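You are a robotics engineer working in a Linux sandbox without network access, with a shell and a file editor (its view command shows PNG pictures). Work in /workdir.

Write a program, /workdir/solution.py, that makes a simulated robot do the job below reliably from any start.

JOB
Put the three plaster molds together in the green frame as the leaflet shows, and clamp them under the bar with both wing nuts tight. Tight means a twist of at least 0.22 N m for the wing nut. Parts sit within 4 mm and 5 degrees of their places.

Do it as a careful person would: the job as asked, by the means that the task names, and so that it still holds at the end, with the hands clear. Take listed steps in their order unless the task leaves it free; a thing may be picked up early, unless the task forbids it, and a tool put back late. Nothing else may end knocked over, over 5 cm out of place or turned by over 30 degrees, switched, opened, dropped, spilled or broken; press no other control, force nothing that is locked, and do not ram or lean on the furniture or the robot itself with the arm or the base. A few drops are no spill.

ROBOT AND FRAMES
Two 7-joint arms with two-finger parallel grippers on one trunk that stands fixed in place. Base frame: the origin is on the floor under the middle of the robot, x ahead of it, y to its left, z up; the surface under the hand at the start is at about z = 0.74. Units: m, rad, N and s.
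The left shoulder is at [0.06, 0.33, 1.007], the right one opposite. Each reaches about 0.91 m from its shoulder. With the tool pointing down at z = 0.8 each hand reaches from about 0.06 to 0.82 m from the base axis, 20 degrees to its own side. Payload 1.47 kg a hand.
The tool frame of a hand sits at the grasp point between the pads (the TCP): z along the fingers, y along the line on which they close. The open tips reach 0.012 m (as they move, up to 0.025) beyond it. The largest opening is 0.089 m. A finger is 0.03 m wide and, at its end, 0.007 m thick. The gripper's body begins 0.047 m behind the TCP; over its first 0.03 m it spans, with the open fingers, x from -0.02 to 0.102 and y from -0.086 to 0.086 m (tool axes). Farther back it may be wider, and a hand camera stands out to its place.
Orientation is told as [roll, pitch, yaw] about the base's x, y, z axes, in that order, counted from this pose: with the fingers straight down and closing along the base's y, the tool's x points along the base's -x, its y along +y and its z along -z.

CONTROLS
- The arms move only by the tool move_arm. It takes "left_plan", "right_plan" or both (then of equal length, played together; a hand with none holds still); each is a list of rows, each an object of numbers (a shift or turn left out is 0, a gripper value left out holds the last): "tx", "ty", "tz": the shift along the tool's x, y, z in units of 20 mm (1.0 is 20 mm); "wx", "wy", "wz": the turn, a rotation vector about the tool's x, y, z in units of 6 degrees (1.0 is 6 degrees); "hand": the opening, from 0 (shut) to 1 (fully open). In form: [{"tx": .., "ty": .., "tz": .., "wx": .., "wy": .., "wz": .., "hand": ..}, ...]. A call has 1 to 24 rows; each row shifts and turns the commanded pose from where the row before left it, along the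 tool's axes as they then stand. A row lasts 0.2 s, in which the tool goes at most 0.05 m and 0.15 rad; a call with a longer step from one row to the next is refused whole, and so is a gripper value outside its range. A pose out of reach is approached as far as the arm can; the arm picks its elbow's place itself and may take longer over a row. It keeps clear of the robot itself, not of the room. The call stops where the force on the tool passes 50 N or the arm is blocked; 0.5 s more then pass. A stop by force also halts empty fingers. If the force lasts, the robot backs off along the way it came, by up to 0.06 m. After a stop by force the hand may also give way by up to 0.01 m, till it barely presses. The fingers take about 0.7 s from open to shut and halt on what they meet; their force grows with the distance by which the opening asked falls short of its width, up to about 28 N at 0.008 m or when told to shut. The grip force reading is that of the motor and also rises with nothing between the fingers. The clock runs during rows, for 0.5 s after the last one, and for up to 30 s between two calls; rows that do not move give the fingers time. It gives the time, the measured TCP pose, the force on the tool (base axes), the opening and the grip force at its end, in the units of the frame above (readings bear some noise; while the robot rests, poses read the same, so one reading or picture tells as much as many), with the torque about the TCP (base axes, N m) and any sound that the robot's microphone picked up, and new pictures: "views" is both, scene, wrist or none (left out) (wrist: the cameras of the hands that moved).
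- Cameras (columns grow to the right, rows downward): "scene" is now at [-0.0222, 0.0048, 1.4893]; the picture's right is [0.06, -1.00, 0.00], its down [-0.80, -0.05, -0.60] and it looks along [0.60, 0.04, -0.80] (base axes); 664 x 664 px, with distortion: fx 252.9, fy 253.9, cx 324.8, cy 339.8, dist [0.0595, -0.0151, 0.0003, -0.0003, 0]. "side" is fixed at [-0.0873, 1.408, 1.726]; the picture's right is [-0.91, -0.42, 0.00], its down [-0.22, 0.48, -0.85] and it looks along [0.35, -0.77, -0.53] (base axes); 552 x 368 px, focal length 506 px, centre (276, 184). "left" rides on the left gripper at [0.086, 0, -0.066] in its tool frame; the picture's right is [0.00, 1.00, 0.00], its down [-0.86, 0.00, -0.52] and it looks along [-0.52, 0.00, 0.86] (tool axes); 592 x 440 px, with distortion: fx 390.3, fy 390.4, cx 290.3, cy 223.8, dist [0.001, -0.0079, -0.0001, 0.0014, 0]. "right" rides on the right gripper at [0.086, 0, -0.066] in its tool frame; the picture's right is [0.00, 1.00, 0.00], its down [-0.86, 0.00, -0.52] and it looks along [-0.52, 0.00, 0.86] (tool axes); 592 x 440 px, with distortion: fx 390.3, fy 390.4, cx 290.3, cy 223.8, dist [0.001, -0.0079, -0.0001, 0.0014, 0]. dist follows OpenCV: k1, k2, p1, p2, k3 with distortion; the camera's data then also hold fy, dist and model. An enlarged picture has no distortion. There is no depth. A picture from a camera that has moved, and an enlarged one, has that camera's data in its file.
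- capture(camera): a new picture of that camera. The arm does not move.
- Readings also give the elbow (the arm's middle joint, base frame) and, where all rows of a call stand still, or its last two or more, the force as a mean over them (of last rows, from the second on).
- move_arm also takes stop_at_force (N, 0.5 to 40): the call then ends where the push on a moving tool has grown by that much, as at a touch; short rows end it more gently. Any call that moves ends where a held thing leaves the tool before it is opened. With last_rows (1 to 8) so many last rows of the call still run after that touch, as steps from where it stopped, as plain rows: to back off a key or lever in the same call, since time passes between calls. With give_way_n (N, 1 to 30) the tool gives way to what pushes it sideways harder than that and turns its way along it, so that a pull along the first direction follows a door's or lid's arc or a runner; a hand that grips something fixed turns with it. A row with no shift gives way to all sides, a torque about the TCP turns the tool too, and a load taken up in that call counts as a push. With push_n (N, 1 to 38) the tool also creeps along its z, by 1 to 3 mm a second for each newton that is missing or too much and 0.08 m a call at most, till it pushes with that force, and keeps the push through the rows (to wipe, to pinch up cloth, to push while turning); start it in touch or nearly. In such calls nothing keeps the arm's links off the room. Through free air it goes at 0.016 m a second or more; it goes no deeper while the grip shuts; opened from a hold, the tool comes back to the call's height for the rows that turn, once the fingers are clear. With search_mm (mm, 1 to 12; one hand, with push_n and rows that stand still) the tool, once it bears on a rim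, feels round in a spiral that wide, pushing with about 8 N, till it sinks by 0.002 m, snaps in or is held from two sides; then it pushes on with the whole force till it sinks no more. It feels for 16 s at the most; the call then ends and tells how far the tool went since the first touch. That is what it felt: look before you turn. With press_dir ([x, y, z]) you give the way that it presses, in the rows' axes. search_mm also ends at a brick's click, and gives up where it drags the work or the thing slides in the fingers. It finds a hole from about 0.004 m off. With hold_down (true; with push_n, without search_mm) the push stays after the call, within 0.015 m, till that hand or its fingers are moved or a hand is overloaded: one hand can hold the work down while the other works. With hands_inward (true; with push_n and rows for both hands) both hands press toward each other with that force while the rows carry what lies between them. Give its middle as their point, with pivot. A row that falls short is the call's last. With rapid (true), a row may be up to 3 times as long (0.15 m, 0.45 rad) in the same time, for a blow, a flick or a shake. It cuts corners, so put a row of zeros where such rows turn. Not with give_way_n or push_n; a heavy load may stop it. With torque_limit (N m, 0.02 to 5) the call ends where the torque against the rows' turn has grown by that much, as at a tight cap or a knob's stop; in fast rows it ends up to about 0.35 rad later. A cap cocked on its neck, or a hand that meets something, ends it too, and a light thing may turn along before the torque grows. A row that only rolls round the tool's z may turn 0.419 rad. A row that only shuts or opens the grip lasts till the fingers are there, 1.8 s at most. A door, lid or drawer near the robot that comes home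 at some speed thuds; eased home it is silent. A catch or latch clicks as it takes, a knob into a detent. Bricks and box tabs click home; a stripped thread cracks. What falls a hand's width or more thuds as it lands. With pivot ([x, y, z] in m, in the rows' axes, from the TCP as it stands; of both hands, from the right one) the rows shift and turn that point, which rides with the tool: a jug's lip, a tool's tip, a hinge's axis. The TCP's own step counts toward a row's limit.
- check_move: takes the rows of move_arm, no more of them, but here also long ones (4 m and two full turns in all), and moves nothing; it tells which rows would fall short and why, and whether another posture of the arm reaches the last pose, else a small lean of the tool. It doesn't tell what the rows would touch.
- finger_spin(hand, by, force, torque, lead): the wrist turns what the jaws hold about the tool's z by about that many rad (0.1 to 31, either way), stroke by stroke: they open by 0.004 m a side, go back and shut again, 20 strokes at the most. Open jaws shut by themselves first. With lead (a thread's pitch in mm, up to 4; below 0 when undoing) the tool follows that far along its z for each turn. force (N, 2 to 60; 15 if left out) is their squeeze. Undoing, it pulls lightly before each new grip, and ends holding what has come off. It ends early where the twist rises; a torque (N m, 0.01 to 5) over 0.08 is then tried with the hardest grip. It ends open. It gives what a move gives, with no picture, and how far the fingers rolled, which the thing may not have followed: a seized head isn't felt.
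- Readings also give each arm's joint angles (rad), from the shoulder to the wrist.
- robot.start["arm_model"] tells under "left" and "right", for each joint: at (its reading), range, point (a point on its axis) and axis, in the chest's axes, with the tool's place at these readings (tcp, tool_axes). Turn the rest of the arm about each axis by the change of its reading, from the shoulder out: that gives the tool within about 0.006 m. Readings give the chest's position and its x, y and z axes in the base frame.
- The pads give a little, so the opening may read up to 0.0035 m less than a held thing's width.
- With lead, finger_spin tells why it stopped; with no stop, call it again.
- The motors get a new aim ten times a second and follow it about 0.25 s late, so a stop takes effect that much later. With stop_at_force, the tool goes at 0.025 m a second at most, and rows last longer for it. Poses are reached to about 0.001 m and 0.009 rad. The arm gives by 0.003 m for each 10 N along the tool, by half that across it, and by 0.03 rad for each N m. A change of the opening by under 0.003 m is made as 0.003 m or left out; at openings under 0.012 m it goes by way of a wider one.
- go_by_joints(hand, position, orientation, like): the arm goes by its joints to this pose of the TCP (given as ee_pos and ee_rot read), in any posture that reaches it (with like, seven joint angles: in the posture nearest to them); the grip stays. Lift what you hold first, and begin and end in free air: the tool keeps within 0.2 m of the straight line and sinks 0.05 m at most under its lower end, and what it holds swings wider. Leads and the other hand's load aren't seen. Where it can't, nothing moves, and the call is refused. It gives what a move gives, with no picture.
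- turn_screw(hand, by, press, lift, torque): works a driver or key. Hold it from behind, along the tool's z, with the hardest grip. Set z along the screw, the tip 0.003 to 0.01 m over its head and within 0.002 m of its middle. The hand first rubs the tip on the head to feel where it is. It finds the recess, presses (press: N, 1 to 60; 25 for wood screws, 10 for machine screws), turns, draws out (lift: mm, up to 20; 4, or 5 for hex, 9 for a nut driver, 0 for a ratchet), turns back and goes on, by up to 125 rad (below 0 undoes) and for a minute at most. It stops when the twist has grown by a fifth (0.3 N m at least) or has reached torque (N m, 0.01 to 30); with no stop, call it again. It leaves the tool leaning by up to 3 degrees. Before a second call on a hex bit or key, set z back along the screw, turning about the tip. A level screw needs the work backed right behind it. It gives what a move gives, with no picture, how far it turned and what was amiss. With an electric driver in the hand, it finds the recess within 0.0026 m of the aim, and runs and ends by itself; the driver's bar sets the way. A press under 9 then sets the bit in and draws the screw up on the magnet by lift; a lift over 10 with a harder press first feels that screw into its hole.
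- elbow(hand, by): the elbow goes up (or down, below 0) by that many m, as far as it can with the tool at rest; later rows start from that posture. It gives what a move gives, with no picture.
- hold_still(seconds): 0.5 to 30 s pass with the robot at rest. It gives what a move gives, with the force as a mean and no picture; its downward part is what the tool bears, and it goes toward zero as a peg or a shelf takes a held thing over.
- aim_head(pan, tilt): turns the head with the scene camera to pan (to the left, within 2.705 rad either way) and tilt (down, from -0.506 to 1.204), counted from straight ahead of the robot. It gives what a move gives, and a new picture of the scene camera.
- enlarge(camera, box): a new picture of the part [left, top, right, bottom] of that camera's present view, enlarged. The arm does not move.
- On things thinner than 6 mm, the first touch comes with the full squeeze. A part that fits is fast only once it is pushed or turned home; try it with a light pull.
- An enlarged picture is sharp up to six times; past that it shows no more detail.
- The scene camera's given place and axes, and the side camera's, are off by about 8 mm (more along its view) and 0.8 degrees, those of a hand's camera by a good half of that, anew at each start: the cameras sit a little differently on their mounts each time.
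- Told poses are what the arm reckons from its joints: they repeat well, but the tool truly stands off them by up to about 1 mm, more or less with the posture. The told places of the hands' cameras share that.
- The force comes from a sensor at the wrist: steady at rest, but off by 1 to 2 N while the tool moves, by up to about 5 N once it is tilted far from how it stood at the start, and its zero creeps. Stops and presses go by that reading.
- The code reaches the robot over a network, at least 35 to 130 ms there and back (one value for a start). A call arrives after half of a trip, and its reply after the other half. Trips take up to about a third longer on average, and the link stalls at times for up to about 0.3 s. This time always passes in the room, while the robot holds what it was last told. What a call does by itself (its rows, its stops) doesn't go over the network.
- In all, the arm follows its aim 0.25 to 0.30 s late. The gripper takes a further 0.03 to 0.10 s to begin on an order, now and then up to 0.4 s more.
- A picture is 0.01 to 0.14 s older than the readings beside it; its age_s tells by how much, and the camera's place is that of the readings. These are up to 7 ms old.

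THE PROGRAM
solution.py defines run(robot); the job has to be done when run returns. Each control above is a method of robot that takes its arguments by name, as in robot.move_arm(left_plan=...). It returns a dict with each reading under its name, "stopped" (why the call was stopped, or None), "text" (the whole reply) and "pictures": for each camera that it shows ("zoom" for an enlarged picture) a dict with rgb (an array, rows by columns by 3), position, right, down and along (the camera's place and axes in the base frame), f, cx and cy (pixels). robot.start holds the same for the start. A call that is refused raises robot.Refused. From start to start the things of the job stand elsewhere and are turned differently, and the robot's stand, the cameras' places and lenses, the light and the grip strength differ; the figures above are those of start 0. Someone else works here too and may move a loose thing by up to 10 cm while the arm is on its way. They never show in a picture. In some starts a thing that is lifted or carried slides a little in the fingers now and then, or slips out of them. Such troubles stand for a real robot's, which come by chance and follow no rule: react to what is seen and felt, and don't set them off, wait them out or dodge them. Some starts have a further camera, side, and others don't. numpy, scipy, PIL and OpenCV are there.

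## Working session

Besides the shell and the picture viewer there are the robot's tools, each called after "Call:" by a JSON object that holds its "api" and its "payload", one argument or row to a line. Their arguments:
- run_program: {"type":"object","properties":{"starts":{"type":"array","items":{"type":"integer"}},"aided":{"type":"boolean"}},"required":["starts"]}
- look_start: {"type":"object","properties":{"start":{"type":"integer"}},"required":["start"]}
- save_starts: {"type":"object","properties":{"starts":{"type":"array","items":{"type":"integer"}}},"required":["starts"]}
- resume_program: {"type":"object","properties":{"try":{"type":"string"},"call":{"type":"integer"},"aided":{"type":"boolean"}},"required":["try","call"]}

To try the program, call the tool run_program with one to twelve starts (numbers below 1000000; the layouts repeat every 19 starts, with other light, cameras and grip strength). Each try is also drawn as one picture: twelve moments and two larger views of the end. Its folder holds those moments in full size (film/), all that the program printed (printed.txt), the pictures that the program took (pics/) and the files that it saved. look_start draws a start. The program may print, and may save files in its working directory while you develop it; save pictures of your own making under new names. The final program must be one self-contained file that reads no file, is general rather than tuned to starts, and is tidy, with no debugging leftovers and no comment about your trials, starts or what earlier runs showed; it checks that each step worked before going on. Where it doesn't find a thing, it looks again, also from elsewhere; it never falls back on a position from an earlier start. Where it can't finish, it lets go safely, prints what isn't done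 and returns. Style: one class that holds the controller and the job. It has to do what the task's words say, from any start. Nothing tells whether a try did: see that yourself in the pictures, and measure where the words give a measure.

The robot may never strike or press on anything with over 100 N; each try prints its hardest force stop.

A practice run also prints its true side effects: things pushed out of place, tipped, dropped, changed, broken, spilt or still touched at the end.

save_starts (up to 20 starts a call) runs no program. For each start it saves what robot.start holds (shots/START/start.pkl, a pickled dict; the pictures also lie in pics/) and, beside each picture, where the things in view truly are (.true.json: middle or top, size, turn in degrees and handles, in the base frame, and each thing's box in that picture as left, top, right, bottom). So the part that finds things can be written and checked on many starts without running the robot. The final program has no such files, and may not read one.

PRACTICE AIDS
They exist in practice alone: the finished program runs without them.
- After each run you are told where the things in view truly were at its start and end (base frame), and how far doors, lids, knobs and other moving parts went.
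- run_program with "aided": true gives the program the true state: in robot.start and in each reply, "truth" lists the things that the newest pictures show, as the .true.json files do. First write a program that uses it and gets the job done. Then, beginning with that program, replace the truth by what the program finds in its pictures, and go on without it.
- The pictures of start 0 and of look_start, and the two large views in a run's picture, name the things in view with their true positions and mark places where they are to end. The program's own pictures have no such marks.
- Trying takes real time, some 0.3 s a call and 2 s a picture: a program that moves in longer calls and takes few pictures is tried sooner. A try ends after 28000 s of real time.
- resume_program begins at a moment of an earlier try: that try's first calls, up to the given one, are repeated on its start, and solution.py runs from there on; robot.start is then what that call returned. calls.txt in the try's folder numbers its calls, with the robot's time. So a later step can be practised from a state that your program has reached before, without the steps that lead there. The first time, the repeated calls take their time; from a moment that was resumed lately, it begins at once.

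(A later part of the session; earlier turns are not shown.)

```bash
cd /workdir/runs && ../dev/lg 021_start43 | awk '/t 1210.5/{p=1} /DRAW/{p=0} p' | head -70; wc ../dev/{geo,parts,vis,kin,plan,job}.py
```

```text
SURVEY t 1210.5
  elbow left 0.013 0.002 [ -6. -38.  33. 134.  10.  52.  22.] [ 19. -32.  14. 134. -10.  52.  37.] [-0.08  0.28  1.26] [0.0005 0.1146] 1.3 None
  elbow left 0.017 0.001 [ 13. -51. -22. 127. -17. 100.  -5.] [-21. -45.  -5. 128.  -3.  96. -25.] [-0.13  0.39  1.23] [0.0002 0.    ] 1.4 None
  elbow right 0.021 0.004 [-18. -33.  53. 123.  12.  54.  31.] [  5. -22.  37. 123.  -7.  53.  45.] [-0.05 -0.25  1.27] [0.0004 0.0679] 1.3 None
MOVE nut [439.7, 97.4, 759.9] yaw 62.9 tilt 97.3 right park 6.5 w 0.046  lean 12 3 to [0.435 0.095 0.76 ] t 1288.9
  elbow right 0.007 0.001 [ 17.  30.  39. 101. -26.  57. -85.] [ 38.  25.  13. 101. -10.  54. -96.] [ 0.23 -0.24  1.24] [0.0004 0.1953] 1.3 None
  g071  nut [440.3, 97.8, 759.9] yaw 62.0 tilt 97.3 e0.69 c0.80 l0.26 moved [ 0.5  0.4 -0.  -0.   0.  -0.9] dz -1.8
  depths [-3.5, -3.5, -3.5]
  stop stopped in row 12 (right hand): force [0.2 0.  1. ] [0.01 0.05 0.01]
  floor at -5.4 2.4
  width 0.0456 0.046 [-0.1  0.9  2.5]
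  g072 held nut [436.3, 93.2, 787.6] yaw -158.6 tilt 99.8 e0.62 c0.53 l0.25 moved [ 1.4 -1.1  0.  -2.6  0.5  1.2] dz 1.1
  stop stopped in row 11 (right hand): force [0.1 0.4 0.8] [-0.01 -0.01  0.  ]
  down at [ 1.4 -1.2 -0.2]
  g073  nut [436.9, 93.4, 759.9] yaw -158.3 tilt 97.3 e0.70 c0.71 l0.26 moved [  1.9  -1.6  -0.2   4.1 -10.7   1.7] dz -1.1
MOVE nut [436.9, 93.4, 759.9] yaw -158.3 tilt 97.3 right park 5.5 w 0.046  lean 17 56 to [0.435 0.095 0.767] t 1336.8
  g074  nut [436.7, 93.4, 759.9] yaw -156.7 tilt 97.3 e0.71 c0.76 l0.26 moved [-0.2 -0.1  0.   0.   0.   1.6] dz -0.2
  depths [-1.5, -1.5, -1.5]
  stop stopped in row 12 (right hand): force [0.  0.4 1.4] [-0.01  0.01  0.01]
  floor at -2.6 2.3
  width 0.0285 0.046 [ 1.5  3.2 -7.7]
  g075  nut [435.8, 91.6, 749.3] yaw -101.2 tilt 101.7 e0.75 c0.91 l0.25 moved [ -0.9  -1.8 -10.6 -24.2  13.3  54.6] dz 3.9
SURVEY t 1364.1
  elbow right 0.008 0.005 [  2. -48. -17. 128. -13.  98. -12.] [ -5. -47. -14. 128. -10.  97. -15.] [-0.12 -0.35  1.24] [0.0001 0.1146] 1.0 None
  elbow left 0.021 0.004 [-14. -42.  39. 134.  17.  53.  16.] [  9. -34.  22. 135.  -3.  52.  31.] [-0.09  0.26  1.25] [0.0004 0.0573] 1.3 None
  elbow left 0.009 0.006 [  3. -48. -18. 128. -13.  98. -11.] [ -4. -47. -14. 128. -11.  97. -15.] [-0.12  0.36  1.24] [0.0003 0.    ] 1.0 None
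  elbow right 0.01 0.001 [ -8. -28.  46. 123.   2.  53.  38.] [ 23. -19.  22. 123. -16.  55.  52.] [-0.04 -0.28  1.28] [0.0002 0.1146] 1.3 None
MOVE nut [432.1, 98.2, 759.9] yaw -98.0 tilt 97.3 right park 5.1 w 0.046  lean 53 27 to [0.43  0.1   0.766] t 1445.3
  g076  nut [433.2, 98.8, 759.9] yaw -98.1 tilt 97.3 e0.75 c0.82 l0.24 moved [ 1.2  0.6  0.  -0.   0.  -0.1] dz -1.8
  depths [-2.5, -2.5, -2.5]
  stop stopped in row 11 (right hand): force [-0.7  1.8 -0.2] [-0.17 -0.15 -0.19]
  floor at -1.8 1.4
  width 0.0456 0.046 [-0.4 -0.5  0.1]
  elbow right 0.024 0.003 [ 25.  48.  48.  91. -59.  80. -39.] [ 46.  38.  18.  92. -40.  67. -48.] [ 0.26 -0.19  1.18] [0.0002 0.    ] 1.3 None
  g077 held nut [437.3, 92.3, 791.4] yaw 40.4 tilt 16.5 e0.92 c0.78 l0.20 moved [ 7.1 -7.3  0.  -0.7 -1.7  0.3] dz 2.3
  anew 1.5 [0.43  0.1   0.766] 25
  g078 held nut [429.1, 99.9, 791.2] yaw 59.8 tilt 17.0 e0.90 c0.78 l0.21 moved [-0.9  0.1  0.  -0.9 -0.2 -0. ] dz 2.0
  stop stopped in row 13 (right hand): force [-0.4  0.7  0.6] [-0.03 -0.07  0.  ]
  down at [-0.   0.5 -1.2]
  g079  nut [417.9, 106.9, 764.0] yaw 72.0 tilt 0.0 e0.82 c0.51 l0.26 moved [-12.1   6.9   0.    0.    0.   12. ] dz 0.1
MOVE nut [417.9, 106.9, 764.0] yaw 72.0 tilt 0.0 left final 0.4 w 0.0033  lean 0 0 to [0.561 0.2   0.902] t 1491.1
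  off 2.5 0.21
  off 2.5 0.15
  g080  nut [416.7, 106.4, 764.0] yaw 72.0 tilt 0.0 e0.85 c0.77 l0.25 moved [-1.2 -0.5 -0.  -0.  -0.  -0. ] dz 0.7
  depths [-14.5, -14.5, -14.5]
  width 0.0039 0.0033 [ 0.3  0.3 -0. ]
  g081 held nut [561.8, 198.7, 914.3] yaw -104.8 tilt 1.6 e0.80 c0.38 l0.09 moved [ 0.1 -1.6  0.  -1.6  0.4 -0.3] dz 0.3
  poised [-0.7 -1.  -0.5 -0.  -0.  -0.2]
  stop stopped in row 7 (left hand): force [-0.2 -1.  -1. ] [-0.06  0.18 -0.01]
  height [-0.6 -0.1  1.5 -0.2  0.2 -0.2]
  pull -0.6 [ 0.  -0.1  0. ]
  pull 1.1 [ 0.  -0.1  0. ]
  pull 2.8 [-0.1 -0.1  0. ]
  pull 4.5 [-0.1 -0.1  0. ]
  off 3.9 0.37
  g082  nut [560.7, 200.2, 894.7] yaw 74.7 tilt 0.2 e0.85 c0.79 l0.25 moved [ 0.5  1.1  0.  -0.  -0.   0.1] dz 1.3
   159    687   5447 ../dev/geo.py
   143    954   6431 ../dev/parts.py
   546   3912  29135 ../dev/vis.py
   113    777   6056 ../dev/kin.py
   382   2625  19585 ../dev/plan.py
   725   4189  38916 ../dev/job.py
  2068  13144 105570 total
```

```bash
cd /workdir/dev && cat plan.py
```

```text
from geo import *
from parts import *
from vis import *
from kin import *
# ---------------------------------------------------------------- room to move

ORIGIN, CELLS = np.array([0.0, -0.8, TABLE]), (1100, 1600)
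GAP = 3 * MM


def skin(low, high, step):
    """Points on the faces of the frustum between two rects."""
    counts = (np.ptp(np.r_[low, high], axis=0) / step).astype(int) + 2
    grid = np.stack(np.meshgrid(*[np.linspace(0, 1, n) for n in counts]), -1).reshape(-1, 3)
    grid = grid[(grid % 1 == 0).any(1)]
    first, last = (loop[0] + grid * (loop[2] - loop[0]) for loop in (low, high))
    return first + grid[:, 2:] * (last - first)


@lru_cache(maxsize=None)
def hand_skin(width, gap=GAP):
    """Points on a hand, in the tool's frame, whose fingers move between a width and a gap beyond it."""
    inner, outer, tip = width / 2 / MM, (width / 2 + gap) / MM, finger_tip(width) / MM
    pad = ((12.5, 7, 0), (15, 7, 3), (15, 7, 40))
    link = ((9, 7, 7), (9, 12.5, 10), (10, 12.5, 47), (10, 31, 64), (10, 41, 84), (10, 41, 100))
    patches = []
    for side in (-1, 1):
        for profile, step in ((pad, 4.5), (link, 8)):
            cuts = [rect(-x, x, side * inner, side * (outer + y), tip - back) for x, y, back in profile]
            patches += [skin(a, b, step) for a, b in zip(cuts, cuts[1:])]
    for low, high, step in ((rect(-25, 25, -53, 53, -47), rect(-35, 35, -53, 53, -150), 11),
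                            (rect(30, 110, -27, 27, -46), rect(30, 114, -27, 27, -102), 11),
                            (rect(-59, -30, -19, 19, -88), rect(-59, -30, -19, 19, -132), 11),
                            (plate(90, 90, -150), plate(100, 100, -300), 22)):
        patches.append(skin(low, high, step))
    return (np.vstack(patches) * MM).astype(np.float32)


def relief(scene):
    """The heights of the things' tops (mm over the table) on a grid of 1 mm."""
    top = np.zeros(CELLS, np.uint8)
    for item in scene:
        for solid in item.body.solids:
            corners = (moved(item.pose, solid) - ORIGIN) / MM
            low = corners.min(0)[:2].astype(int).clip(0, CELLS)
            high = (corners.max(0)[:2].astype(int) + 2).clip(0, CELLS)
            patch = top[low[0]:high[0], low[1]:high[1]]
            x, y = np.ogrid[low[0]:high[0], low[1]:high[1]]
            roof = np.full(patch.shape, min(corners[:, 2].max(), 254))
            for a, b, c, d in np.unique(ConvexHull(corners).equations.round(4), axis=0):
                if c > -0.2:
                    roof = np.minimum(roof, (0.5 * np.hypot(a, b) - a * x - b * y - d) / max(c, 1e-3))
            outline = cv2.convexHull(np.rint(corners[:, 1::-1] - low[::-1]).astype(np.int32))
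            if patch.size:
                inside = cv2.fillConvexPoly(np.zeros_like(patch), outline, 1)
                np.maximum(patch, inside * np.rint(roof.clip(0)).astype(np.uint8), out=patch)
    return top


def make_site(scene, misses=()):
    """The relief of a scene, bare and widened by several margins, and the tool poses that failed in it."""
    top = relief(scene)
    tight, easy = (cv2.dilate(top, cv2.getStructuringElement(cv2.MORPH_ELLIPSE, (n, n))) for n in (5, 13))
    wide, far = (cv2.dilate(top, np.ones((n, n), np.uint8)) for n in (37, 111))
    return Record(top=top, tight=tight, easy=easy, wide=wide, far=far, misses=misses)


def depth_in(top, points):
    """How far the deepest of each set of points (axes before points) lies under a relief."""
    x, y = (((points[..., k, :] - ORIGIN[k]) / MM + 0.5).astype(np.int32).clip(0, CELLS[k] - 1) for k in (0, 1))
    return (top[x, y] * np.float32(MM) - points[..., 2, :]).max(-1) + TABLE


def carried(poses, points):
    poses = np.asarray(poses, np.float32)
    return poses[..., :3, :3] @ points.T.astype(np.float32) + poses[..., :3, 3:]


def backed_off(tools, distance):
    """Tool poses moved as nearly upwards as they can be along their pads."""
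    across, out = tools[..., :3, 1], tools.copy()
    out[..., :3, 3] += distance * unit(UP - across * across[..., 2:])
    return out


def arched(top, margin, poses, points):
    """The poses, raised to a smooth arch that keeps the points a margin over a relief."""
    z = poses[:, 2, 3] + (depth_in(top, carried(poses, points)) + margin).clip(0)
    z = np.maximum(z, np.minimum(np.maximum(np.r_[z[1:], 0], np.r_[0, z[:-1]]), z + 0.03))
    for _ in range(len(z) ** 2):
        z[1:-1] = np.maximum(z[1:-1], (z[:-2] + z[2:]) / 2)
    return np.array([shift(z=height - place[2, 3]) @ place for height, place in zip(z, poses)])


def passage(top, margin, chain, joints, start, goal, points):
    """The poses that lead the hand's points from start to goal, a margin over a relief."""
    level = np.array(route(chain, joints, start, goal, min(0.03, 5 * margin)))
    for _ in range(3):
        level[:, :2, 3] = within_reach(chain, arched(top, margin, level, points))[:, :2, 3]
    arch = arched(top, margin, level, points)
    marks = [start, arch[0], *arch, arch[-1], goal]
    return [step for a, b in zip(marks, marks[1:]) for step in glide(a, b, swing=0.145)]


# ---------------------------------------------------------------- grasps

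def grasp_pose(axis, side, angle, anchor, across, past, width):
    """The tool's pose in a thing's frame. It closes along an axis, comes at an angle about it, and has
    its tips so far (mm) across and past an anchor."""
    closing = side * np.eye(3)[axis]
    ahead = Rotation.from_rotvec(np.radians(angle) * np.eye(3)[axis]).apply(-np.eye(3)[1 if axis == 2 else 2])
    tips = pose(np.c_[np.cross(closing, ahead), closing, ahead], np.multiply(anchor, MM))
    return tips @ shift(across * MM, 0, past * MM - finger_tip(width))


def block_grasps(size, axes):
    """Grasps of a block (mm) along the axes, given with their costs; small or lopsided holds cost more."""
    grasps, half = [], np.array(size) / 2
    pad = np.stack(np.meshgrid(np.arange(-14, 15, 2), 0, np.arange(-39, 0, 2)), -1).reshape(-1, 3)
    for (axis, extra), side, angle, across, past in product(axes.items(), (1, -1), range(0, 360, 15),
                                                             (0, 10, -10, 20, -20), (4, 0, -5, -11, -18)):
        width = size[axis] * MM
        tool = grasp_pose(axis, side, angle, (0, 0, 0), across, past, width)
        touch = moved(tool, pad * MM + finger_tip(width) * UP) / MM
        touch = touch[(np.abs(touch) < half).all(1)]
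        if len(touch) > 45 and half @ np.abs(tool[:3, 2]) + past < 44:
            weak = 2.5 * max(0, 1 - len(touch) / 110) + (np.linalg.norm(touch.mean(0)) / 25) ** 2
            grasps.append(Record(tool=tool, width=width, cost=extra + weak, final=True, rough=False))
    return grasps


def nut_grasps():
    """A nut is screwed on by the faces of its wings, and turned over by their tips."""
    grasps = [Record(tool=grasp_pose(1, side, 0, (0, 0, 0), 0, -2.5, 0.0033), width=0.0033, cost=0.0, final=True,
                     rough=False) for side in (1, -1)]
    for side, angle, across, past in product((1, -1), range(0, 360, 5), (0, 5, -5, 9, -9), (3.5, 5, 8)):
        grasps.append(Record(tool=grasp_pose(0, side, angle, (0, 0, 2.4), across, past, 0.046), width=0.046,
                             cost=(across / 12) ** 2 + (8 - past) / 5, final=False, rough=False))
    return grasps


def hung_straight(seat, grasp):
    """A nut's seat in the fingers, with its base where it is but turned as the grasp would have it."""
    base = KINDS["nut"].body.low * UP
    return shift(*moved(seat, base) - moved(inverse(grasp), base)) @ inverse(grasp)


def bearing(item):
    """The pose that a thing's grasps go by: a nut that has rolled on to one wing is taken as if level."""
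    roll = (np.degrees(np.arctan2(*item.pose[2, :2])) + 90) % 180 - 90
    rolled = item.kind == "nut" and abs(item.pose[2, 2]) < 0.5 and abs(roll) < 16
    return item.pose @ turn("z", -roll) if rolled else item.pose


def bite(points, slack=0.0):
    """Where the pads meet a thing, whose points are given from the middle of the finger tips; None if they miss."""
    points = points[(np.abs(points[:, 0]) < 0.012 + slack) & (points[:, 2] < slack - MM)]
    return points[[points[:, 1].argmin(), points[:, 1].argmax()]] if len(points) > 20 else None


def plumb_pinches(site, nut):
    """Plumb pinches of a nut, as deep as there is room for, as (tool pose, width, cost). They cost more
    where the pads don't meet it face to face, or meet a slope with their edges."""
    facets = [solid[facet] for solid in nut.body.solids for facet in ConvexHull(solid).simplices]
    points = moved(nut.pose, along_lines(facets, MM)[0])
    for yaw, across in product(range(0, 360, 15), np.arange(-16, 17, 4) * MM):
        tips = shift(*nut.pose[:2, 3], lowest(nut.body, nut.pose)) @ turn("z", yaw) @ TOOL_DOWN @ shift(across)
        for _ in range(2):
            ends = bite(moved(inverse(tips), points))
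            if ends is not None:
                width = round(ends[1, 1] - ends[0, 1], 3)
                tool = tips @ shift(0, ends[:, 1].mean(), -finger_tip(width))
                rise = shift(z=max(0.0, depth_in(site.tight, carried(tool, hand_skin(width))) + MM))
                tips = rise @ tips
        if ends is not None and width > 0.008:
            skew = np.linalg.norm((ends[1] - ends[0])[::2]) / width
            slope = np.abs(bite(moved(inverse(tips), points), 0.002) - ends)[:, 1].max() / 0.002
            if skew < 0.8 and slope < 2:
                yield rise @ tool, width, 4 + 4 * skew + 2 * slope


def pinches(site, nut):
    """Grasps for a nut that lies askew, as at the board's edge: shallow ones by its wings' tips, and plumb ones."""
    grasps = [(nut.pose @ grasp_pose(0, side, angle, (0, 0, 2.4), across, 2, 0.046), 0.046, 3.5 + (across / 12) ** 2)
              for side, angle, across in product((1, -1), range(0, 360, 10), (0, 6, -6, 10, -10))]
    return [Record(tool=inverse(bearing(nut)) @ tool, width=width, cost=cost, final=False, rough=True)
            for tool, width, cost in grasps + list(plumb_pinches(site, nut))]


GRASPS = {"foot": block_grasps((52, 84, 22), {0: 0, 1: 5, 2: 1}),
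          "collar": block_grasps((52, 84, 24), {0: 0, 1: 5, 2: 1}),
          "half": block_grasps((52, 43, 66), {0: 0, 1: 1.5, 2: 3}),
          "bar": block_grasps((60, 44, 18), {1: 0, 2: 1}),
          "nut": nut_grasps()}


# ---------------------------------------------------------------- planning

EASY = 7.0


def lean_of(tools):
    return np.degrees(np.arccos(-tools[..., 2, 2].clip(-1, 1)))


def lean_cost(tools):
    return np.where((lean_of(tools) < 68) & (np.abs(tools[..., 2, 1]) < 0.6), lean_of(tools) / 30, np.inf)


def crowding(site, tools, width):
    """The cost of the hand's coming near to things at the tool poses; infinite where it would touch."""
    points = carried(tools, hand_skin(width))
    depth = depth_in(site.tight, points)
    near = np.maximum(depth_in(site.easy, points), depth)
    askew = (depth < 0) & (np.abs(tools[:, 2, 1]) > 0.05)
    for distance in (0.02, 0.045):
        later = depth_in(site.tight, carried(backed_off(tools[askew], distance), hand_skin(width)))
        depth[askew] = np.maximum(depth[askew], later)
    return np.where(depth < -0.7 * MM, 1.5 * np.clip(near / (5 * MM) + 0.7, 0, 1), np.inf)


def straining(site, chain, tools):
    """The cost of an arm's reaching the tool poses and rising from them; infinite where it can't."""
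    both = np.r_[tools, shift(z=0.07) @ tools @ shift(z=-0.02)]
    joints, room = postures(chain, both)
    _, points, jacobians = forward(chain, joints)
    forearm = points[:, 4, :, None] + jacobians[:, 3:, 4, None] * np.array([0.0, 0.08, 0.16])
    tool_out, wrist_out = np.sign(chain.points[0, 1]) * np.array([both[:, 1, 3], points[:, 4, 1]])
    own_side = np.minimum(tool_out, wrist_out) > -0.22
    off_trunk = points[:, 4, 0] > np.interp(wrist_out, (-0.1, 0.05, 0.2, 0.3), (0.23, 0.16, 0.14, 0.1))
    room = np.where(own_side & off_trunk & (depth_in(site.far, forearm) < -0.07), room, -1).reshape(2, -1).min(0)
    return np.where(room > 0, 2 * (1 - room / 0.4).clip(0), np.inf)


def effort(site, chains, tools, holds):
    """The costs of the holds (grasps by a hand) at their tool poses."""
    cost = lean_cost(tools)
    for missed in site.misses:
        gaps = np.linalg.norm(tools[:, :3] - missed[:3], axis=1)
        cost += 1.5 * (gaps < (0.3, 0.3, 0.3, 0.03)).all(1)
    for width in {hold.width for hold in holds}:
        some = np.isfinite(cost) & (np.array([hold.width for hold in holds]) == width)
        cost[some] += crowding(site, tools[some], width)
    for hand, chain in chains.items():
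        some = np.isfinite(cost) & np.array([hold.hand == hand for hold in holds], bool)
        if some.any():
            cost[some] += straining(site, chain, tools[some])
    return cost


def holds_at(site, chains, place, holds):
    """The holds that work on a thing at a place, with the effort added to their costs, best first."""
    costs = effort(site, chains, place @ np.array([hold.tool for hold in holds]), holds) if holds else []
    found = [Record(**dict(vars(hold), cost=hold.cost + cost, origin=hold))
             for hold, cost in zip(holds, costs) if cost < np.inf]
    return sorted(found, key=lambda hold: hold.cost)


def by_either_hand(grasps):
    return [Record(hand=hand, **vars(grasp)) for grasp in grasps for hand in SIDE]


def best_move(site, chains, holds, targets, extras, limit=np.inf):
    """The cheapest hold and target, with a cost under the limit; None if there is none."""
    if not holds:
        return None
    tools = (np.array(targets)[:, None] @ np.array([hold.tool for hold in holds])).reshape(-1, 4, 4)
    known = np.add.outer(extras, [hold.cost for hold in holds]).ravel()
    least, best = known + lean_cost(tools), None
    for some in np.array_split(np.argsort(least), len(least) // 120 + 1)[:50]:
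        if least[some[0]] >= limit:
            break
        costs = known[some] + effort(site, chains, tools[some], [holds[k % len(holds)] for k in some])
        if costs.min() < limit:
            limit, (target, hold) = costs.min(), divmod(some[costs.argmin()], len(holds))
            best = Record(cost=limit, hold=holds[hold], target=targets[target], final=False)
    return best


def free_spots(site, item):
    """Places on the bare board with room for a thing, and their costs: roomy and near ones cost less."""
    bare = cv2.distanceTransform((site.top == round((BOARD - TABLE) / MM)).astype(np.uint8), cv2.DIST_L2, 3)
    x, y = np.mgrid[0:CELLS[0]:5, 0:CELLS[1]:5].reshape(2, -1)
    room = bare[x, y] * MM - min(np.linalg.norm(item.body.high[:2]), 0.045)
    places, spots = np.c_[x, y][room > 0] * MM + ORIGIN[:2], []
    cost = 2 * (1 - room[room > 0] / 0.04).clip(0) + np.linalg.norm(places - item.pose[:2, 3], axis=1)
    while len(spots) < 30 and cost.size and cost.min() < np.inf:
        spots.append((places[cost.argmin()], cost.min()))
        cost[np.linalg.norm(places - spots[-1][0], axis=1) < 0.06] = np.inf
    return spots


def few_of(holds, count, degrees):
    """The best holds that differ in hand, or by so much in direction."""
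    kept = []
    for hold in sorted(holds, key=lambda hold: hold.cost):
        if all(hold.hand != other.hand or apart(hold.tool, other.tool)[1] > degrees for other in kept):
            kept.append(hold)
        if len(kept) == count:
            break
    return kept


BARE = make_site([])


def on_bare_table(item, rest, holds):
    return holds_at(BARE, {}, set_on(item.body, rest, 0.5, 0.0, TABLE), holds)


def lay_down(site, chains, spots, item, holds, rest, slants, onward, limit):
    """The best move to a spot where a thing, let go at one of the slants, comes to a rest from which
    one of the onward holds (None: no matter) can take it. Its by() plans it anew for another hold."""
    places = np.array([set_on(item.body, turn("z", yaw) @ rest, *spot, BOARD)
                       for spot, _ in spots for yaw in range(0, 360, 20)]).reshape(-1, 4, 4)
    costs = np.repeat([cost for _, cost in spots], 18)
    costs[depth_in(site.easy, carried(places, item.body.points)) > MM] = np.inf
    if onward is not None:
        some = costs < limit
        costs[some] += np.min([hold.cost + effort(site, chains, places[some] @ hold.tool, [hold] * some.sum())
                               for hold in onward], axis=0)
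    best, some = None, costs < limit
    for slant in slants if some.any() else ():
        usable = [hold.origin for hold in few_of(on_bare_table(item, rest @ turn("x", slant), holds), 20, 3)]
        targets = [set_on(item.body, pose(place[:3, :3]) @ turn("x", slant), *place[:2, 3], BOARD)
                   for place in places[some]]
        move = best_move(site, chains, usable, targets, costs[some] + (slant / 22) ** 2, limit)
        if move:
            best, limit = move, move.cost
            best.rest = set_on(item.body, pose(move.target[:3, :3]) @ turn("x", -slant), *move.target[:2, 3], BOARD)
            best.by = lambda hold: lay_down(site, chains, spots, item, [hold], rest, slants, onward, np.inf)
    return best


def ways_to_lie(kind):
    """The rests that a kind is laid down on, from upright to upside down, each with its slants."""
    if kind == "nut":
        return [[(np.eye(4), (0, 18, -18, 24, -24, 29, -29, 34, -34))], [(turn("x", a), (0,)) for a in (97.5, -97.5)]]
    rests = ([(0, 0)], [(90, 0), (-90, 0), (0, 90), (0, -90)], [(180, 0)])
    return [[(turn("xy", rest), (0,)) for rest in tier] for tier in rests]


def move_to_goal(site, chains, item, holds, goals):
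    """The best move by one of the holds straight to one of the goals that nothing lies on."""
    ways = np.array([2 * apart(item.pose, goal)[0] for goal in goals])
    ways[depth_in(site.top, carried(goals, 0.7 * item.body.corners)) > 0.005] = np.inf
    best = best_move(site, chains, [hold for hold in holds if hold.final], goals, ways)
    if best:
        best.final = True
    return best


def move_on(site, chains, spots, item, holds, goals):
    """The best move by one of the holds: to a goal, or else to a spot from where the thing can get there."""
    best = move_to_goal(site, chains, item, holds, goals)
    if not holds or (best and best.cost < EASY):
        return best
    final = by_either_hand(grasp for grasp in GRASPS[item.kind] if grasp.final)
    onward = [hold for goal in goals for hold in holds_at(site, chains, goal, final)]
    for tier in ways_to_lie(item.kind):
        for rest, slants in tier:
            usable = few_of(on_bare_table(item, rest, onward), 6, 12)
            if usable:
                best = lay_down(site, chains, spots, item, holds, rest, slants, usable,
                                best.cost - 1 if best else np.inf) or best
        if best:
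            break
        onward = [Record(**dict(vars(hold), cost=hold.cost + (slant / 22) ** 2))
                  for rest, slants in tier for slant in slants
                  for hold in on_bare_table(item, rest @ turn("x", slant), by_either_hand(GRASPS[item.kind]))]
    return best


def move_aside(site, chains, spots, item, holds):
    """The best move that takes a thing to one of the spots, lying much as it does."""
    upwards = item.pose[2, :3]
    rests = [rest for tier in ways_to_lie(item.kind) for rest, _ in tier if rest[2, :3] @ upwards > 0.8]
    for rest in rests + [pose(item.pose[:3, :3])] * (item.kind == "nut"):
        best = lay_down(site, chains, spots, item, holds, rest, (0,), None, np.inf)
        if best:
            return best
    return None
```

```bash
cd /workdir/dev && sed -n 1,380p job.py
```

```text
from geo import *
from parts import *
from vis import *
from kin import *
from plan import *
# ---------------------------------------------------------------- the job

FULL_OPENING, PITCH = 0.0888, 1.25 * MM
CAMERA = shift(0.086, 0, -0.066) @ turn("y", -31.1) @ turn("z", 90)
SURVEY = ((-0.03, 0.0, 0.45, 45, 55), (-0.03, 0.33, 0.42, 90, 80), (0.03, 0.33, 0.42, 180, 90),
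          (-0.06, 0.08, 0.44, 180, 88), (-0.05, 0.05, 0.38, 270, 60), (-0.12, 0.30, 0.42, 270, 78))
RETRIES = np.array([(0, 0), (0, 0), (1.5, 0), (-1.5, 0), (0, 1.2), (0, -1.2), (3, 0), (-3, 0)]) * MM
INSPECTION = ((0, 0, 0.32, 70, 62), (0, 0, 0.33, 180, 88), (0, 0, 0.32, 280, 65))


class MoldAssembly:
    """Finds the parts, sets them in the frame in the leaflet's order, and tightens the nuts."""

    def __init__(self, robot):
        self.robot, self.reply = robot, robot.start
        chest = pose(np.array(self.reply["chest axes"]).T, self.reply["chest position"])
        self.chains = {hand: arm_chain(self.reply["arm_model"][hand], chest) for hand in SIDE}
        self.aims = {hand: self.tool(hand) for hand in SIDE}
        self.mounts = {hand: np.eye(4) for hand in SIDE}
        self.scene, self.clutter, self.frame, self.board = [], [], None, None
        self.busy, self.load, self.misses, self.seen = None, None, [], 0

    # ------------------------------------------------------------ moving

    def tool(self, hand):
        rotation = Rotation.from_euler("xyz", self.reply[hand + "_ee_rot"]).as_matrix()
        return pose(rotation, self.reply[hand + "_ee_pos"]) @ TOOL_DOWN

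    def opening(self, hand):
        return self.reply[hand + "_gripper_width"]

    def joints(self, hand):
        return np.array(self.reply[hand + "_joint angles"])

    def site(self, *left_out):
        return make_site(but(self.scene, *left_out) + self.clutter, self.misses)

    def send(self, hand, rows, **options):
        """Plays rows; gives whether nothing stopped them."""
        self.reply = self.robot.move_arm(**{hand + "_plan": rows}, **options)
        if self.reply["stopped"]:
            LOG("  stop", self.reply["stopped"].split(";")[0].replace("the force on the tool changed by as much as was asked", "force"), np.round(self.reply[hand + "_contact_force"], 1), np.round(self.reply[hand + "_ft_torque"], 3))  #DBG
            self.aims[hand] = self.tool(hand)
        return not self.reply["stopped"]

    def drive(self, hand, poses, **options):
        """Moves through the poses; gives whether the hand came to the last one."""
        for leg in (poses[first:first + 23] for first in range(0, len(poses), 23)):
            if not self.send(hand, rows_of(self.aims[hand], leg) + [{}], **options):
                return False
            distance, angle = apart(self.tool(hand), leg[-1])
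            if distance > 0.002 or angle > 0.8: LOG("  off", round(distance * 1000, 1), round(angle, 2))  #DBG
            if distance > 0.005 or angle > 2:
                self.aims[hand] = self.tool(hand)
                return False
            self.aims[hand] = leg[-1]
        share = 0.5 if distance < 0.003 and angle < 1 else 1.0
        self.aims[hand] = nudged(poses[-1], share * offset_of(self.tool(hand), poses[-1]))
        return True

    def poise(self, hand, goal):
        """Takes a short step, and corrects it until the hand stands exactly over the goal."""
        for _ in range(3):
            if not self.feel(hand, goal, slow=0.0) or np.hypot(*(self.tool(hand) - goal)[:2, 3]) < 0.6 * MM:
                break

    def feel(self, hand, goal, force=6.0, slow=0.008):
        """Moves straight to the goal, gently over the last stretch; gives whether it met nothing."""
        way = goal[:3, 3] - self.aims[hand][:3, 3]
        near = shift(*-unit(way) * min(slow, np.linalg.norm(way))) @ goal
        poses = glide(self.aims[hand], near) + (glide(near, goal, step=0.0015) if slow else [])
        return self.drive(hand, poses, stop_at_force=force)

    def grip(self, hand, width):
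        self.send(hand, [{"hand": float(np.clip(width / FULL_OPENING, 0, 1))}])

    def envelope(self, hand):
        """Points, in the tool's frame, on the hand and on what it holds."""
        points = hand_skin(round(self.opening(hand), 3))
        if self.load is None:
            return points
        return np.r_[points, moved(self.load.seat, self.load.item.body.points)]

    def raise_elbow(self, hand):
        """Keeps the elbow up, clear of the walls and in the posture that moves are planned for."""
        sag = elbow_sag(self.chains[hand], self.joints(hand))
        if sag > 0.006:
            before = self.joints(hand), self.tool(hand), self.reply["t"], self.reply[hand + "_elbow"]  #DBG
            self.reply = self.robot.elbow(hand=hand, by=float(sag + 0.02))
            LOG("  elbow", hand, round(sag, 3), round(elbow_sag(self.chains[hand], self.joints(hand)), 3), np.degrees(before[0]).round(), np.degrees(self.joints(hand)).round(), np.round(before[3], 2), np.round(apart(before[1], self.tool(hand)), 4), round(self.reply["t"] - before[2], 1), self.reply["stopped"])  #DBG

    def travel(self, hand, goal, close=False):
        """Goes to a pose over whatever lies between: well over it, or close and feeling its way."""
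        if self.busy not in (None, hand):
            self.park()
        self.busy, site = hand, self.site(*[self.load.item] if self.load else [])
        top, margin = (site.tight, 0.002) if close else (np.maximum(site.wide, 65), 0.02)
        for _ in range(3):
            poses = passage(top, margin, self.chains[hand], self.joints(hand), self.aims[hand], goal,
                            self.envelope(hand))
            arrived = self.drive(hand, poses, **{"stop_at_force": 8} if close else {})
            if self.reply["stopped"]:
                break
            if not close:
                self.raise_elbow(hand)
            if arrived:
                return True
            LOG("  short", np.degrees(self.joints(hand)).round(), np.degrees(postures(self.chains[hand], goal[None])[0][0]).round(), goal[:3, 3].round(3), goal[:3, 2].round(2), self.reply["text"][:300].replace("\n", " "))  #DBG
        return False

    def above(self, hand, tool, margin):
        """The tool pose, kept in reach and raised till the hand and its load are a margin clear of everything."""
        site = self.site(*[self.load.item] if self.load else [])
        for _ in range(3):
            tool = within_reach(self.chains[hand], tool)
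            tool = shift(z=max(0.0, depth_in(site.easy, carried(tool, self.envelope(hand))) + margin)) @ tool
        return tool

    def withdraw(self, hand, distance):
        """Leaves a grasp the way the fingers came."""
        start = self.aims[hand]
        near = backed_off(start, min(0.012, distance / 2))
        return self.drive(hand, glide(start, near, step=0.005) + glide(near, backed_off(start, distance), step=0.02))

    def park(self):
        if self.busy:
            self.travel(self.busy, shift(0.27, 0.45 * SIDE[self.busy], 1.12) @ turn("z", 180) @ TOOL_DOWN)
            self.busy = None

    # ------------------------------------------------------------ looking

    def view(self, hand):
        picture = self.robot.capture(camera=hand)["pictures"][hand]
        view = make_view(picture, hand, self.tool(hand), self.opening(hand))
        view.pose = view.told @ self.mounts[hand]
        if self.load:
            self.load.item.pose = self.tool(hand) @ self.load.seat
        return view

    def tour(self, hand, centre, stations):
        """Views of the table around a centre, each from as near to its station as the arm can get."""
        views, chain = [], self.chains[hand]
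        self.grip(hand, FULL_OPENING)
        for x, y, distance, yaw, slope in stations:
            eye = (shift(centre[0] + x, centre[1] + SIDE[hand] * y, BOARD) @ turn("z", SIDE[hand] * yaw + 90)
                   @ turn("x", 90 + slope) @ shift(z=-distance))
            tool = self.above(hand, eye @ inverse(CAMERA), 0.03)
            inward = unit((chain.points[0] + (0.4, 0, 0) - tool[:3, 3]) * (1, 1, 0))
            tools = np.array([shift(*step * inward) @ tool for step in np.arange(0, 0.16, 0.03)])
            reachable = postures(chain, tools)[1] > 0
            if reachable.any() and self.travel(hand, tools[reachable.argmax()]):
                views.append(self.view(hand))
        return views

    def overview(self):
        """A view from the head that shows the frame, and where that lies."""
        for pan, tilt in ((0, 0.93), (0.4, 0.8), (-0.4, 0.8), (0, 0.6)):
            self.reply = self.robot.aim_head(pan=pan, tilt=tilt)
            view = make_view(self.reply["pictures"]["scene"])
            cells = patch_of([view], "green", [])
            if cells is not None:
                return view, cells.mean(0)
        raise RuntimeError("the frame is nowhere to be seen")

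    def survey(self):
        """Looks the whole table over with both hands."""
        LOG("SURVEY t", self.reply["t"])  #DBG
        self.park()
        overview, centre = self.overview()
        views = [view for hand in SIDE for view in self.tour(hand, centre, SURVEY)]
        if self.scene:
            self.revise(views, on_table(self.board))
            return
        self.scene, self.clutter = find_setting(views, overview, self.mounts), find_rag(views)
        if not self.scene:
            raise RuntimeError("the hands' cameras don't show the frame")
        self.frame, self.board = self.scene[:2]
        find_parts(views, self.scene, on_table(self.board))
        loose = [(item, RESTING) for item in self.scene if item.kind in ("foot", "half", "collar")]
        adjust(views, loose + [(self.frame, FLAT)], self.scene, (5, 4, 3), 0.5, self.mounts)
        self.frame.pose = shift(*self.frame.pose[:2, 3], BOARD) @ turn("z", heading(self.frame.pose))
        for item in self.parts():
            settle(views, item, self.scene)
        self.take_stock()
        LOG("mounts", {h: (to_twist(m) * 1000).round(1) for h, m in self.mounts.items()})  #DBG
        for item in self.scene: LOG("   ", show(item))  #DBG

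    def revise(self, views, allowed):
        """Follows what the views still show, forgets what they don't, and adds what is lacking."""
        known, share = self.frame.pose, follow_frame(views, self.frame, self.scene)
        found = find_by_colour(views, "frame", []) if share < 0.55 else None
        if found:
            set_pose(self.frame, found.pose)
            adjust(views, [(self.frame, SLIDING)], self.scene, (16, 12, 9))
            if follow_frame(views, self.frame, self.scene) < share + 0.05:
                set_pose(self.frame, known)
        for item in [item for item in self.parts() if not self.is_fast(item)]:
            others = but(self.scene, item)
            fit = refined(views, item.kind, item.pose, others, RESTING)
            if item.kind == "nut":
                fit = refined(views, "nut", likeliest_rest(views, fit, others), others, LEVEL, (3,))
            if fit.rating.length > 5 * item.body.radius:
                LOG("  revise", show(fit))  #DBG
                item.pose = fit.pose
                settle(views, item, self.scene)
                if fit.rating.edges < (0.42 if fit.rating.colour > 0.3 and item.kind != "nut" else 0.55):
                    self.forget(item)
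        count = len(self.scene)  #DBG
        if lacking(self.scene, ["bar"]):
            bar = find_by_colour(views, "bar", self.scene)
            bar = bar and refined(views, "bar", bar.pose, self.scene)
            self.scene += [bar] if bar and bar.rating.edges > 0.45 else []
        for _, kind, places in self.open_slots():
            for slot in places:
                if lacking(self.scene, [kind]):
                    fit = refined(views, kind, self.frame.pose @ slot, self.scene, RESTING)
                    self.scene += [fit] if is_convincing(fit, 0.65) and is_vacant(fit, self.scene) else []
        find_parts(views, self.scene, allowed)
        for item in self.scene[count:]: LOG("  found", show(item))  #DBG
        self.take_stock()

    def look_for(self, spot):
        """Looks around a spot where something is amiss, and farther if a part is still lacking."""
        LOG("LOOK FOR", spot.round(3), lacking(self.scene, KINDS), "t", self.reply["t"])  #DBG
        hand = "left" if spot[1] > 0 else "right"
        near = np.linalg.norm(MAP[..., :2] - spot[:2], axis=2) < 0.2
        self.revise(self.tour(hand, spot, INSPECTION), on_table(self.board) & near)
        if len(self.scene) < self.seen:
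            self.survey()
        self.seen = len(self.scene)

    def glance(self, hand, item):
        """Fits a part, and what is near it, to a new picture; gives whether that shows them as expected."""
        view = self.view(hand)
        expected = item.pose  #DBG
        by_frame = (np.abs(moved(inverse(self.frame.pose), item.pose[:3, 3])[:2]) < (0.27, 0.16)).all()
        frame_seen = not by_frame or follow_frame([view], self.frame, self.scene) > 0.35
        screwed = item.kind == "nut" and item.slot is not None
        if screwed:
            fit = follow_screwed(view, item, self.scene)
        elif self.load:
            fit = follow_held(view, item, self.scene, self.tool(hand), self.load.width, self.load.play)
        else:
            fit = follow_resting(view, item, self.scene)
        LOG("  glance", "held" if self.load else "", show(fit, False), "e%.2f c%.2f l%.2f" % (fit.rating.edges, fit.rating.colour, fit.rating.length), "moved", (offset_of(fit.pose, expected) * np.repeat([1000, 57.3], 3)).round(1), "dz", round(1000 * fit.dz, 1))  #DBG
        seen = (frame_seen or screwed) and fit.rating.edges > (0.5 if item.kind == "nut" else 0.4)
        if seen:
            item.pose = fit.pose
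        for other in but(self.parts(), item):
            if seen and apart(other.pose, item.pose)[0] < 0.1 and not self.is_fast(other):
                seen = follow_neighbour(view, other, self.scene) or other.slot is None
        SAVE(view, self.scene)  #DBG
        return seen

    def review(self, hand, item):
        """Steps back from a part and sees how it lies."""
        if not (self.travel(hand, self.above(hand, self.aims[hand] @ shift(z=-0.03), 0.01))
                and self.glance(hand, item)):
            self.look_for(item.pose[:3, 3])
        self.take_stock()

    # ------------------------------------------------------------ keeping stock

    def parts(self):
        return [item for item in self.scene if item.kind in GRASPS]

    def forget(self, item):
        LOG("  forget", show(item))  #DBG
        self.scene = but(self.scene, item)
        self.frame.riders = but(self.frame.riders, item)

    def misfit(self, item, slot):  #DBG
        offset = inverse(self.frame.pose @ slot) @ item.pose  #DBG
        return np.hypot(*offset[:2, 3]), abs(offset[2, 3]), min(apart(offset, s)[1] for s in KINDS[item.kind].spins)  #DBG
    def sits_in(self, item, slot):
        """Whether a part is where a slot would have it; a nut is noted when it is screwed on."""
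        offset = inverse(self.frame.pose @ slot) @ item.pose
        if item.kind == "nut":
            return item.slot is slot
        return np.hypot(*offset[:2, 3]) < 0.004 and abs(offset[2, 3]) < 0.003 and alike(item.kind, offset, np.eye(4), 1, 4)

    def take_stock(self):
        """Notes which parts sit in their slots, and so ride with the frame."""
        for item in self.parts():
            item.slot = next((slot for kind, places in STEPS.values() for slot in places
                              if kind == item.kind and self.sits_in(item, slot)), None)
        self.frame.riders = [item for item in self.parts() if item.slot is not None]

    def is_fast(self, item):
        """Whether a part can't have left its slot: it is screwed on, or has another one on it."""
        return item.slot is not None and (item.kind == "nut" or any(
            other.slot[2, 3] > item.slot[2, 3] and abs(other.slot[0, 3] - item.slot[0, 3]) < max(
                item.body.high[0], other.body.high[0]) for other in self.frame.riders))

    def open_slots(self):
        """The leaflet's steps that aren't done, each with its kind and its empty slots."""
        steps = [(name, kind, but(places, *[item.slot for item in self.frame.riders]))
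                 for name, (kind, places) in STEPS.items()]
        return [step for step in steps if step[2]]

    def goal_in(self, kind, slot):
        """Where a part belongs: in a mold, that goes by how the mold's other parts sit in the pocket."""
        offsets = [offset_of(item.pose, self.frame.pose @ item.slot @ spin) for item in self.frame.riders
                   for spin in KINDS[item.kind].spins if kind in ("half", "collar") and item.slot[0, 3] == slot[0, 3]
                   and apart(item.pose, self.frame.pose @ item.slot @ spin)[1] < 90]
        return nudged(self.frame.pose @ slot, np.mean(offsets or [np.zeros(6)], axis=0) * (1, 1, 0, 0, 0, 1))

    # ------------------------------------------------------------ choosing

    def prospects(self, item):
        """The site around a part, and the holds that can take it there."""
        site = self.site(item)
        grasps = GRASPS[item.kind] + (pinches(site, item) if item.kind == "nut" else [])
        return site, holds_at(site, self.chains, bearing(item), by_either_hand(grasps))

    def choose(self, kind, places):
        """The best next move towards filling one of the slots; None if there is none."""
        spins = [turn("z", a) for a in range(0, 360, 90)] if kind == "nut" else KINDS[kind].spins
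        goals = [self.goal_in(kind, slot) @ spin for slot in places for spin in spins]
        loose = but(self.parts(), *self.frame.riders)
        options = [(item, *self.prospects(item)) for item in loose if item.kind == kind]
        for thorough in (False, True):
            moves = []
            for item, site, holds in options:
                move = (move_on(site, self.chains, free_spots(site, item), item, holds, goals) if thorough
                        else move_to_goal(site, self.chains, item, holds, goals))
                if move:
                    move.item, move.slot = item, None
                    if move.final:
                        move.slot = min(places, key=lambda slot: apart(self.frame.pose @ slot, move.target)[0])
                    moves.append(move)
            best = min(moves, key=lambda move: move.cost, default=None)
            if best and (thorough or best.cost < EASY):
                return best
        return self.make_way([item for item, _, _ in options], goals, loose) if options else None

    def make_way(self, wanted, goals, loose):
        """A move that takes aside the loose part nearest to the wanted ones or to their goals."""
        spots = [item.pose for item in wanted] + goals

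        def nearness(other):
            return min(apart(other.pose, spot)[0] or 0.08 for spot in spots)

        for item in sorted(loose, key=nearness):
            if nearness(item) > 0.13:
                break
            site, holds = self.prospects(item)
            away = [(spot, cost) for spot, cost in free_spots(site, item)
                    if all(np.linalg.norm(spot - other[:2, 3]) > 0.1 for other in spots)]
            move = move_aside(site, self.chains, away, item, holds)
            if move:
                move.item, move.slot = item, None
                return move
        return None

    # ------------------------------------------------------------ handling

    def is_holding(self, hand, width, slack=0.006):
        return abs(self.opening(hand) - width) < slack and self.opening(hand) > 0.0015

    def approach(self, item, hold):
        """Brings the open fingers near a part and takes a close look; gives whether it is there."""
        self.grip(hold.hand, hold.width + 0.014)
        return (self.travel(hold.hand, self.above(hold.hand, bearing(item) @ hold.tool @ shift(z=-0.085), 0.01))
                and self.glance(hold.hand, item))

    def take(self, item, hold):
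        """Closes the fingers on a part, from the floor up if it lies low; gives whether they hold it."""
        hand, site, tool = hold.hand, self.site(item), bearing(item) @ hold.tool
        depths = {gap: depth_in(site.tight, carried(tool, hand_skin(hold.width, gap))) for gap in (0.007, 0.005, GAP)}
        LOG("  depths", [round(1000 * float(v), 1) for v in depths.values()])  #DBG
        if depths[GAP] > 0.002:
            return False
        gap = next(gap for gap, depth in depths.items() if depth < depths[GAP] + MM or depth < -0.003)
        if gap < 0.007:
```

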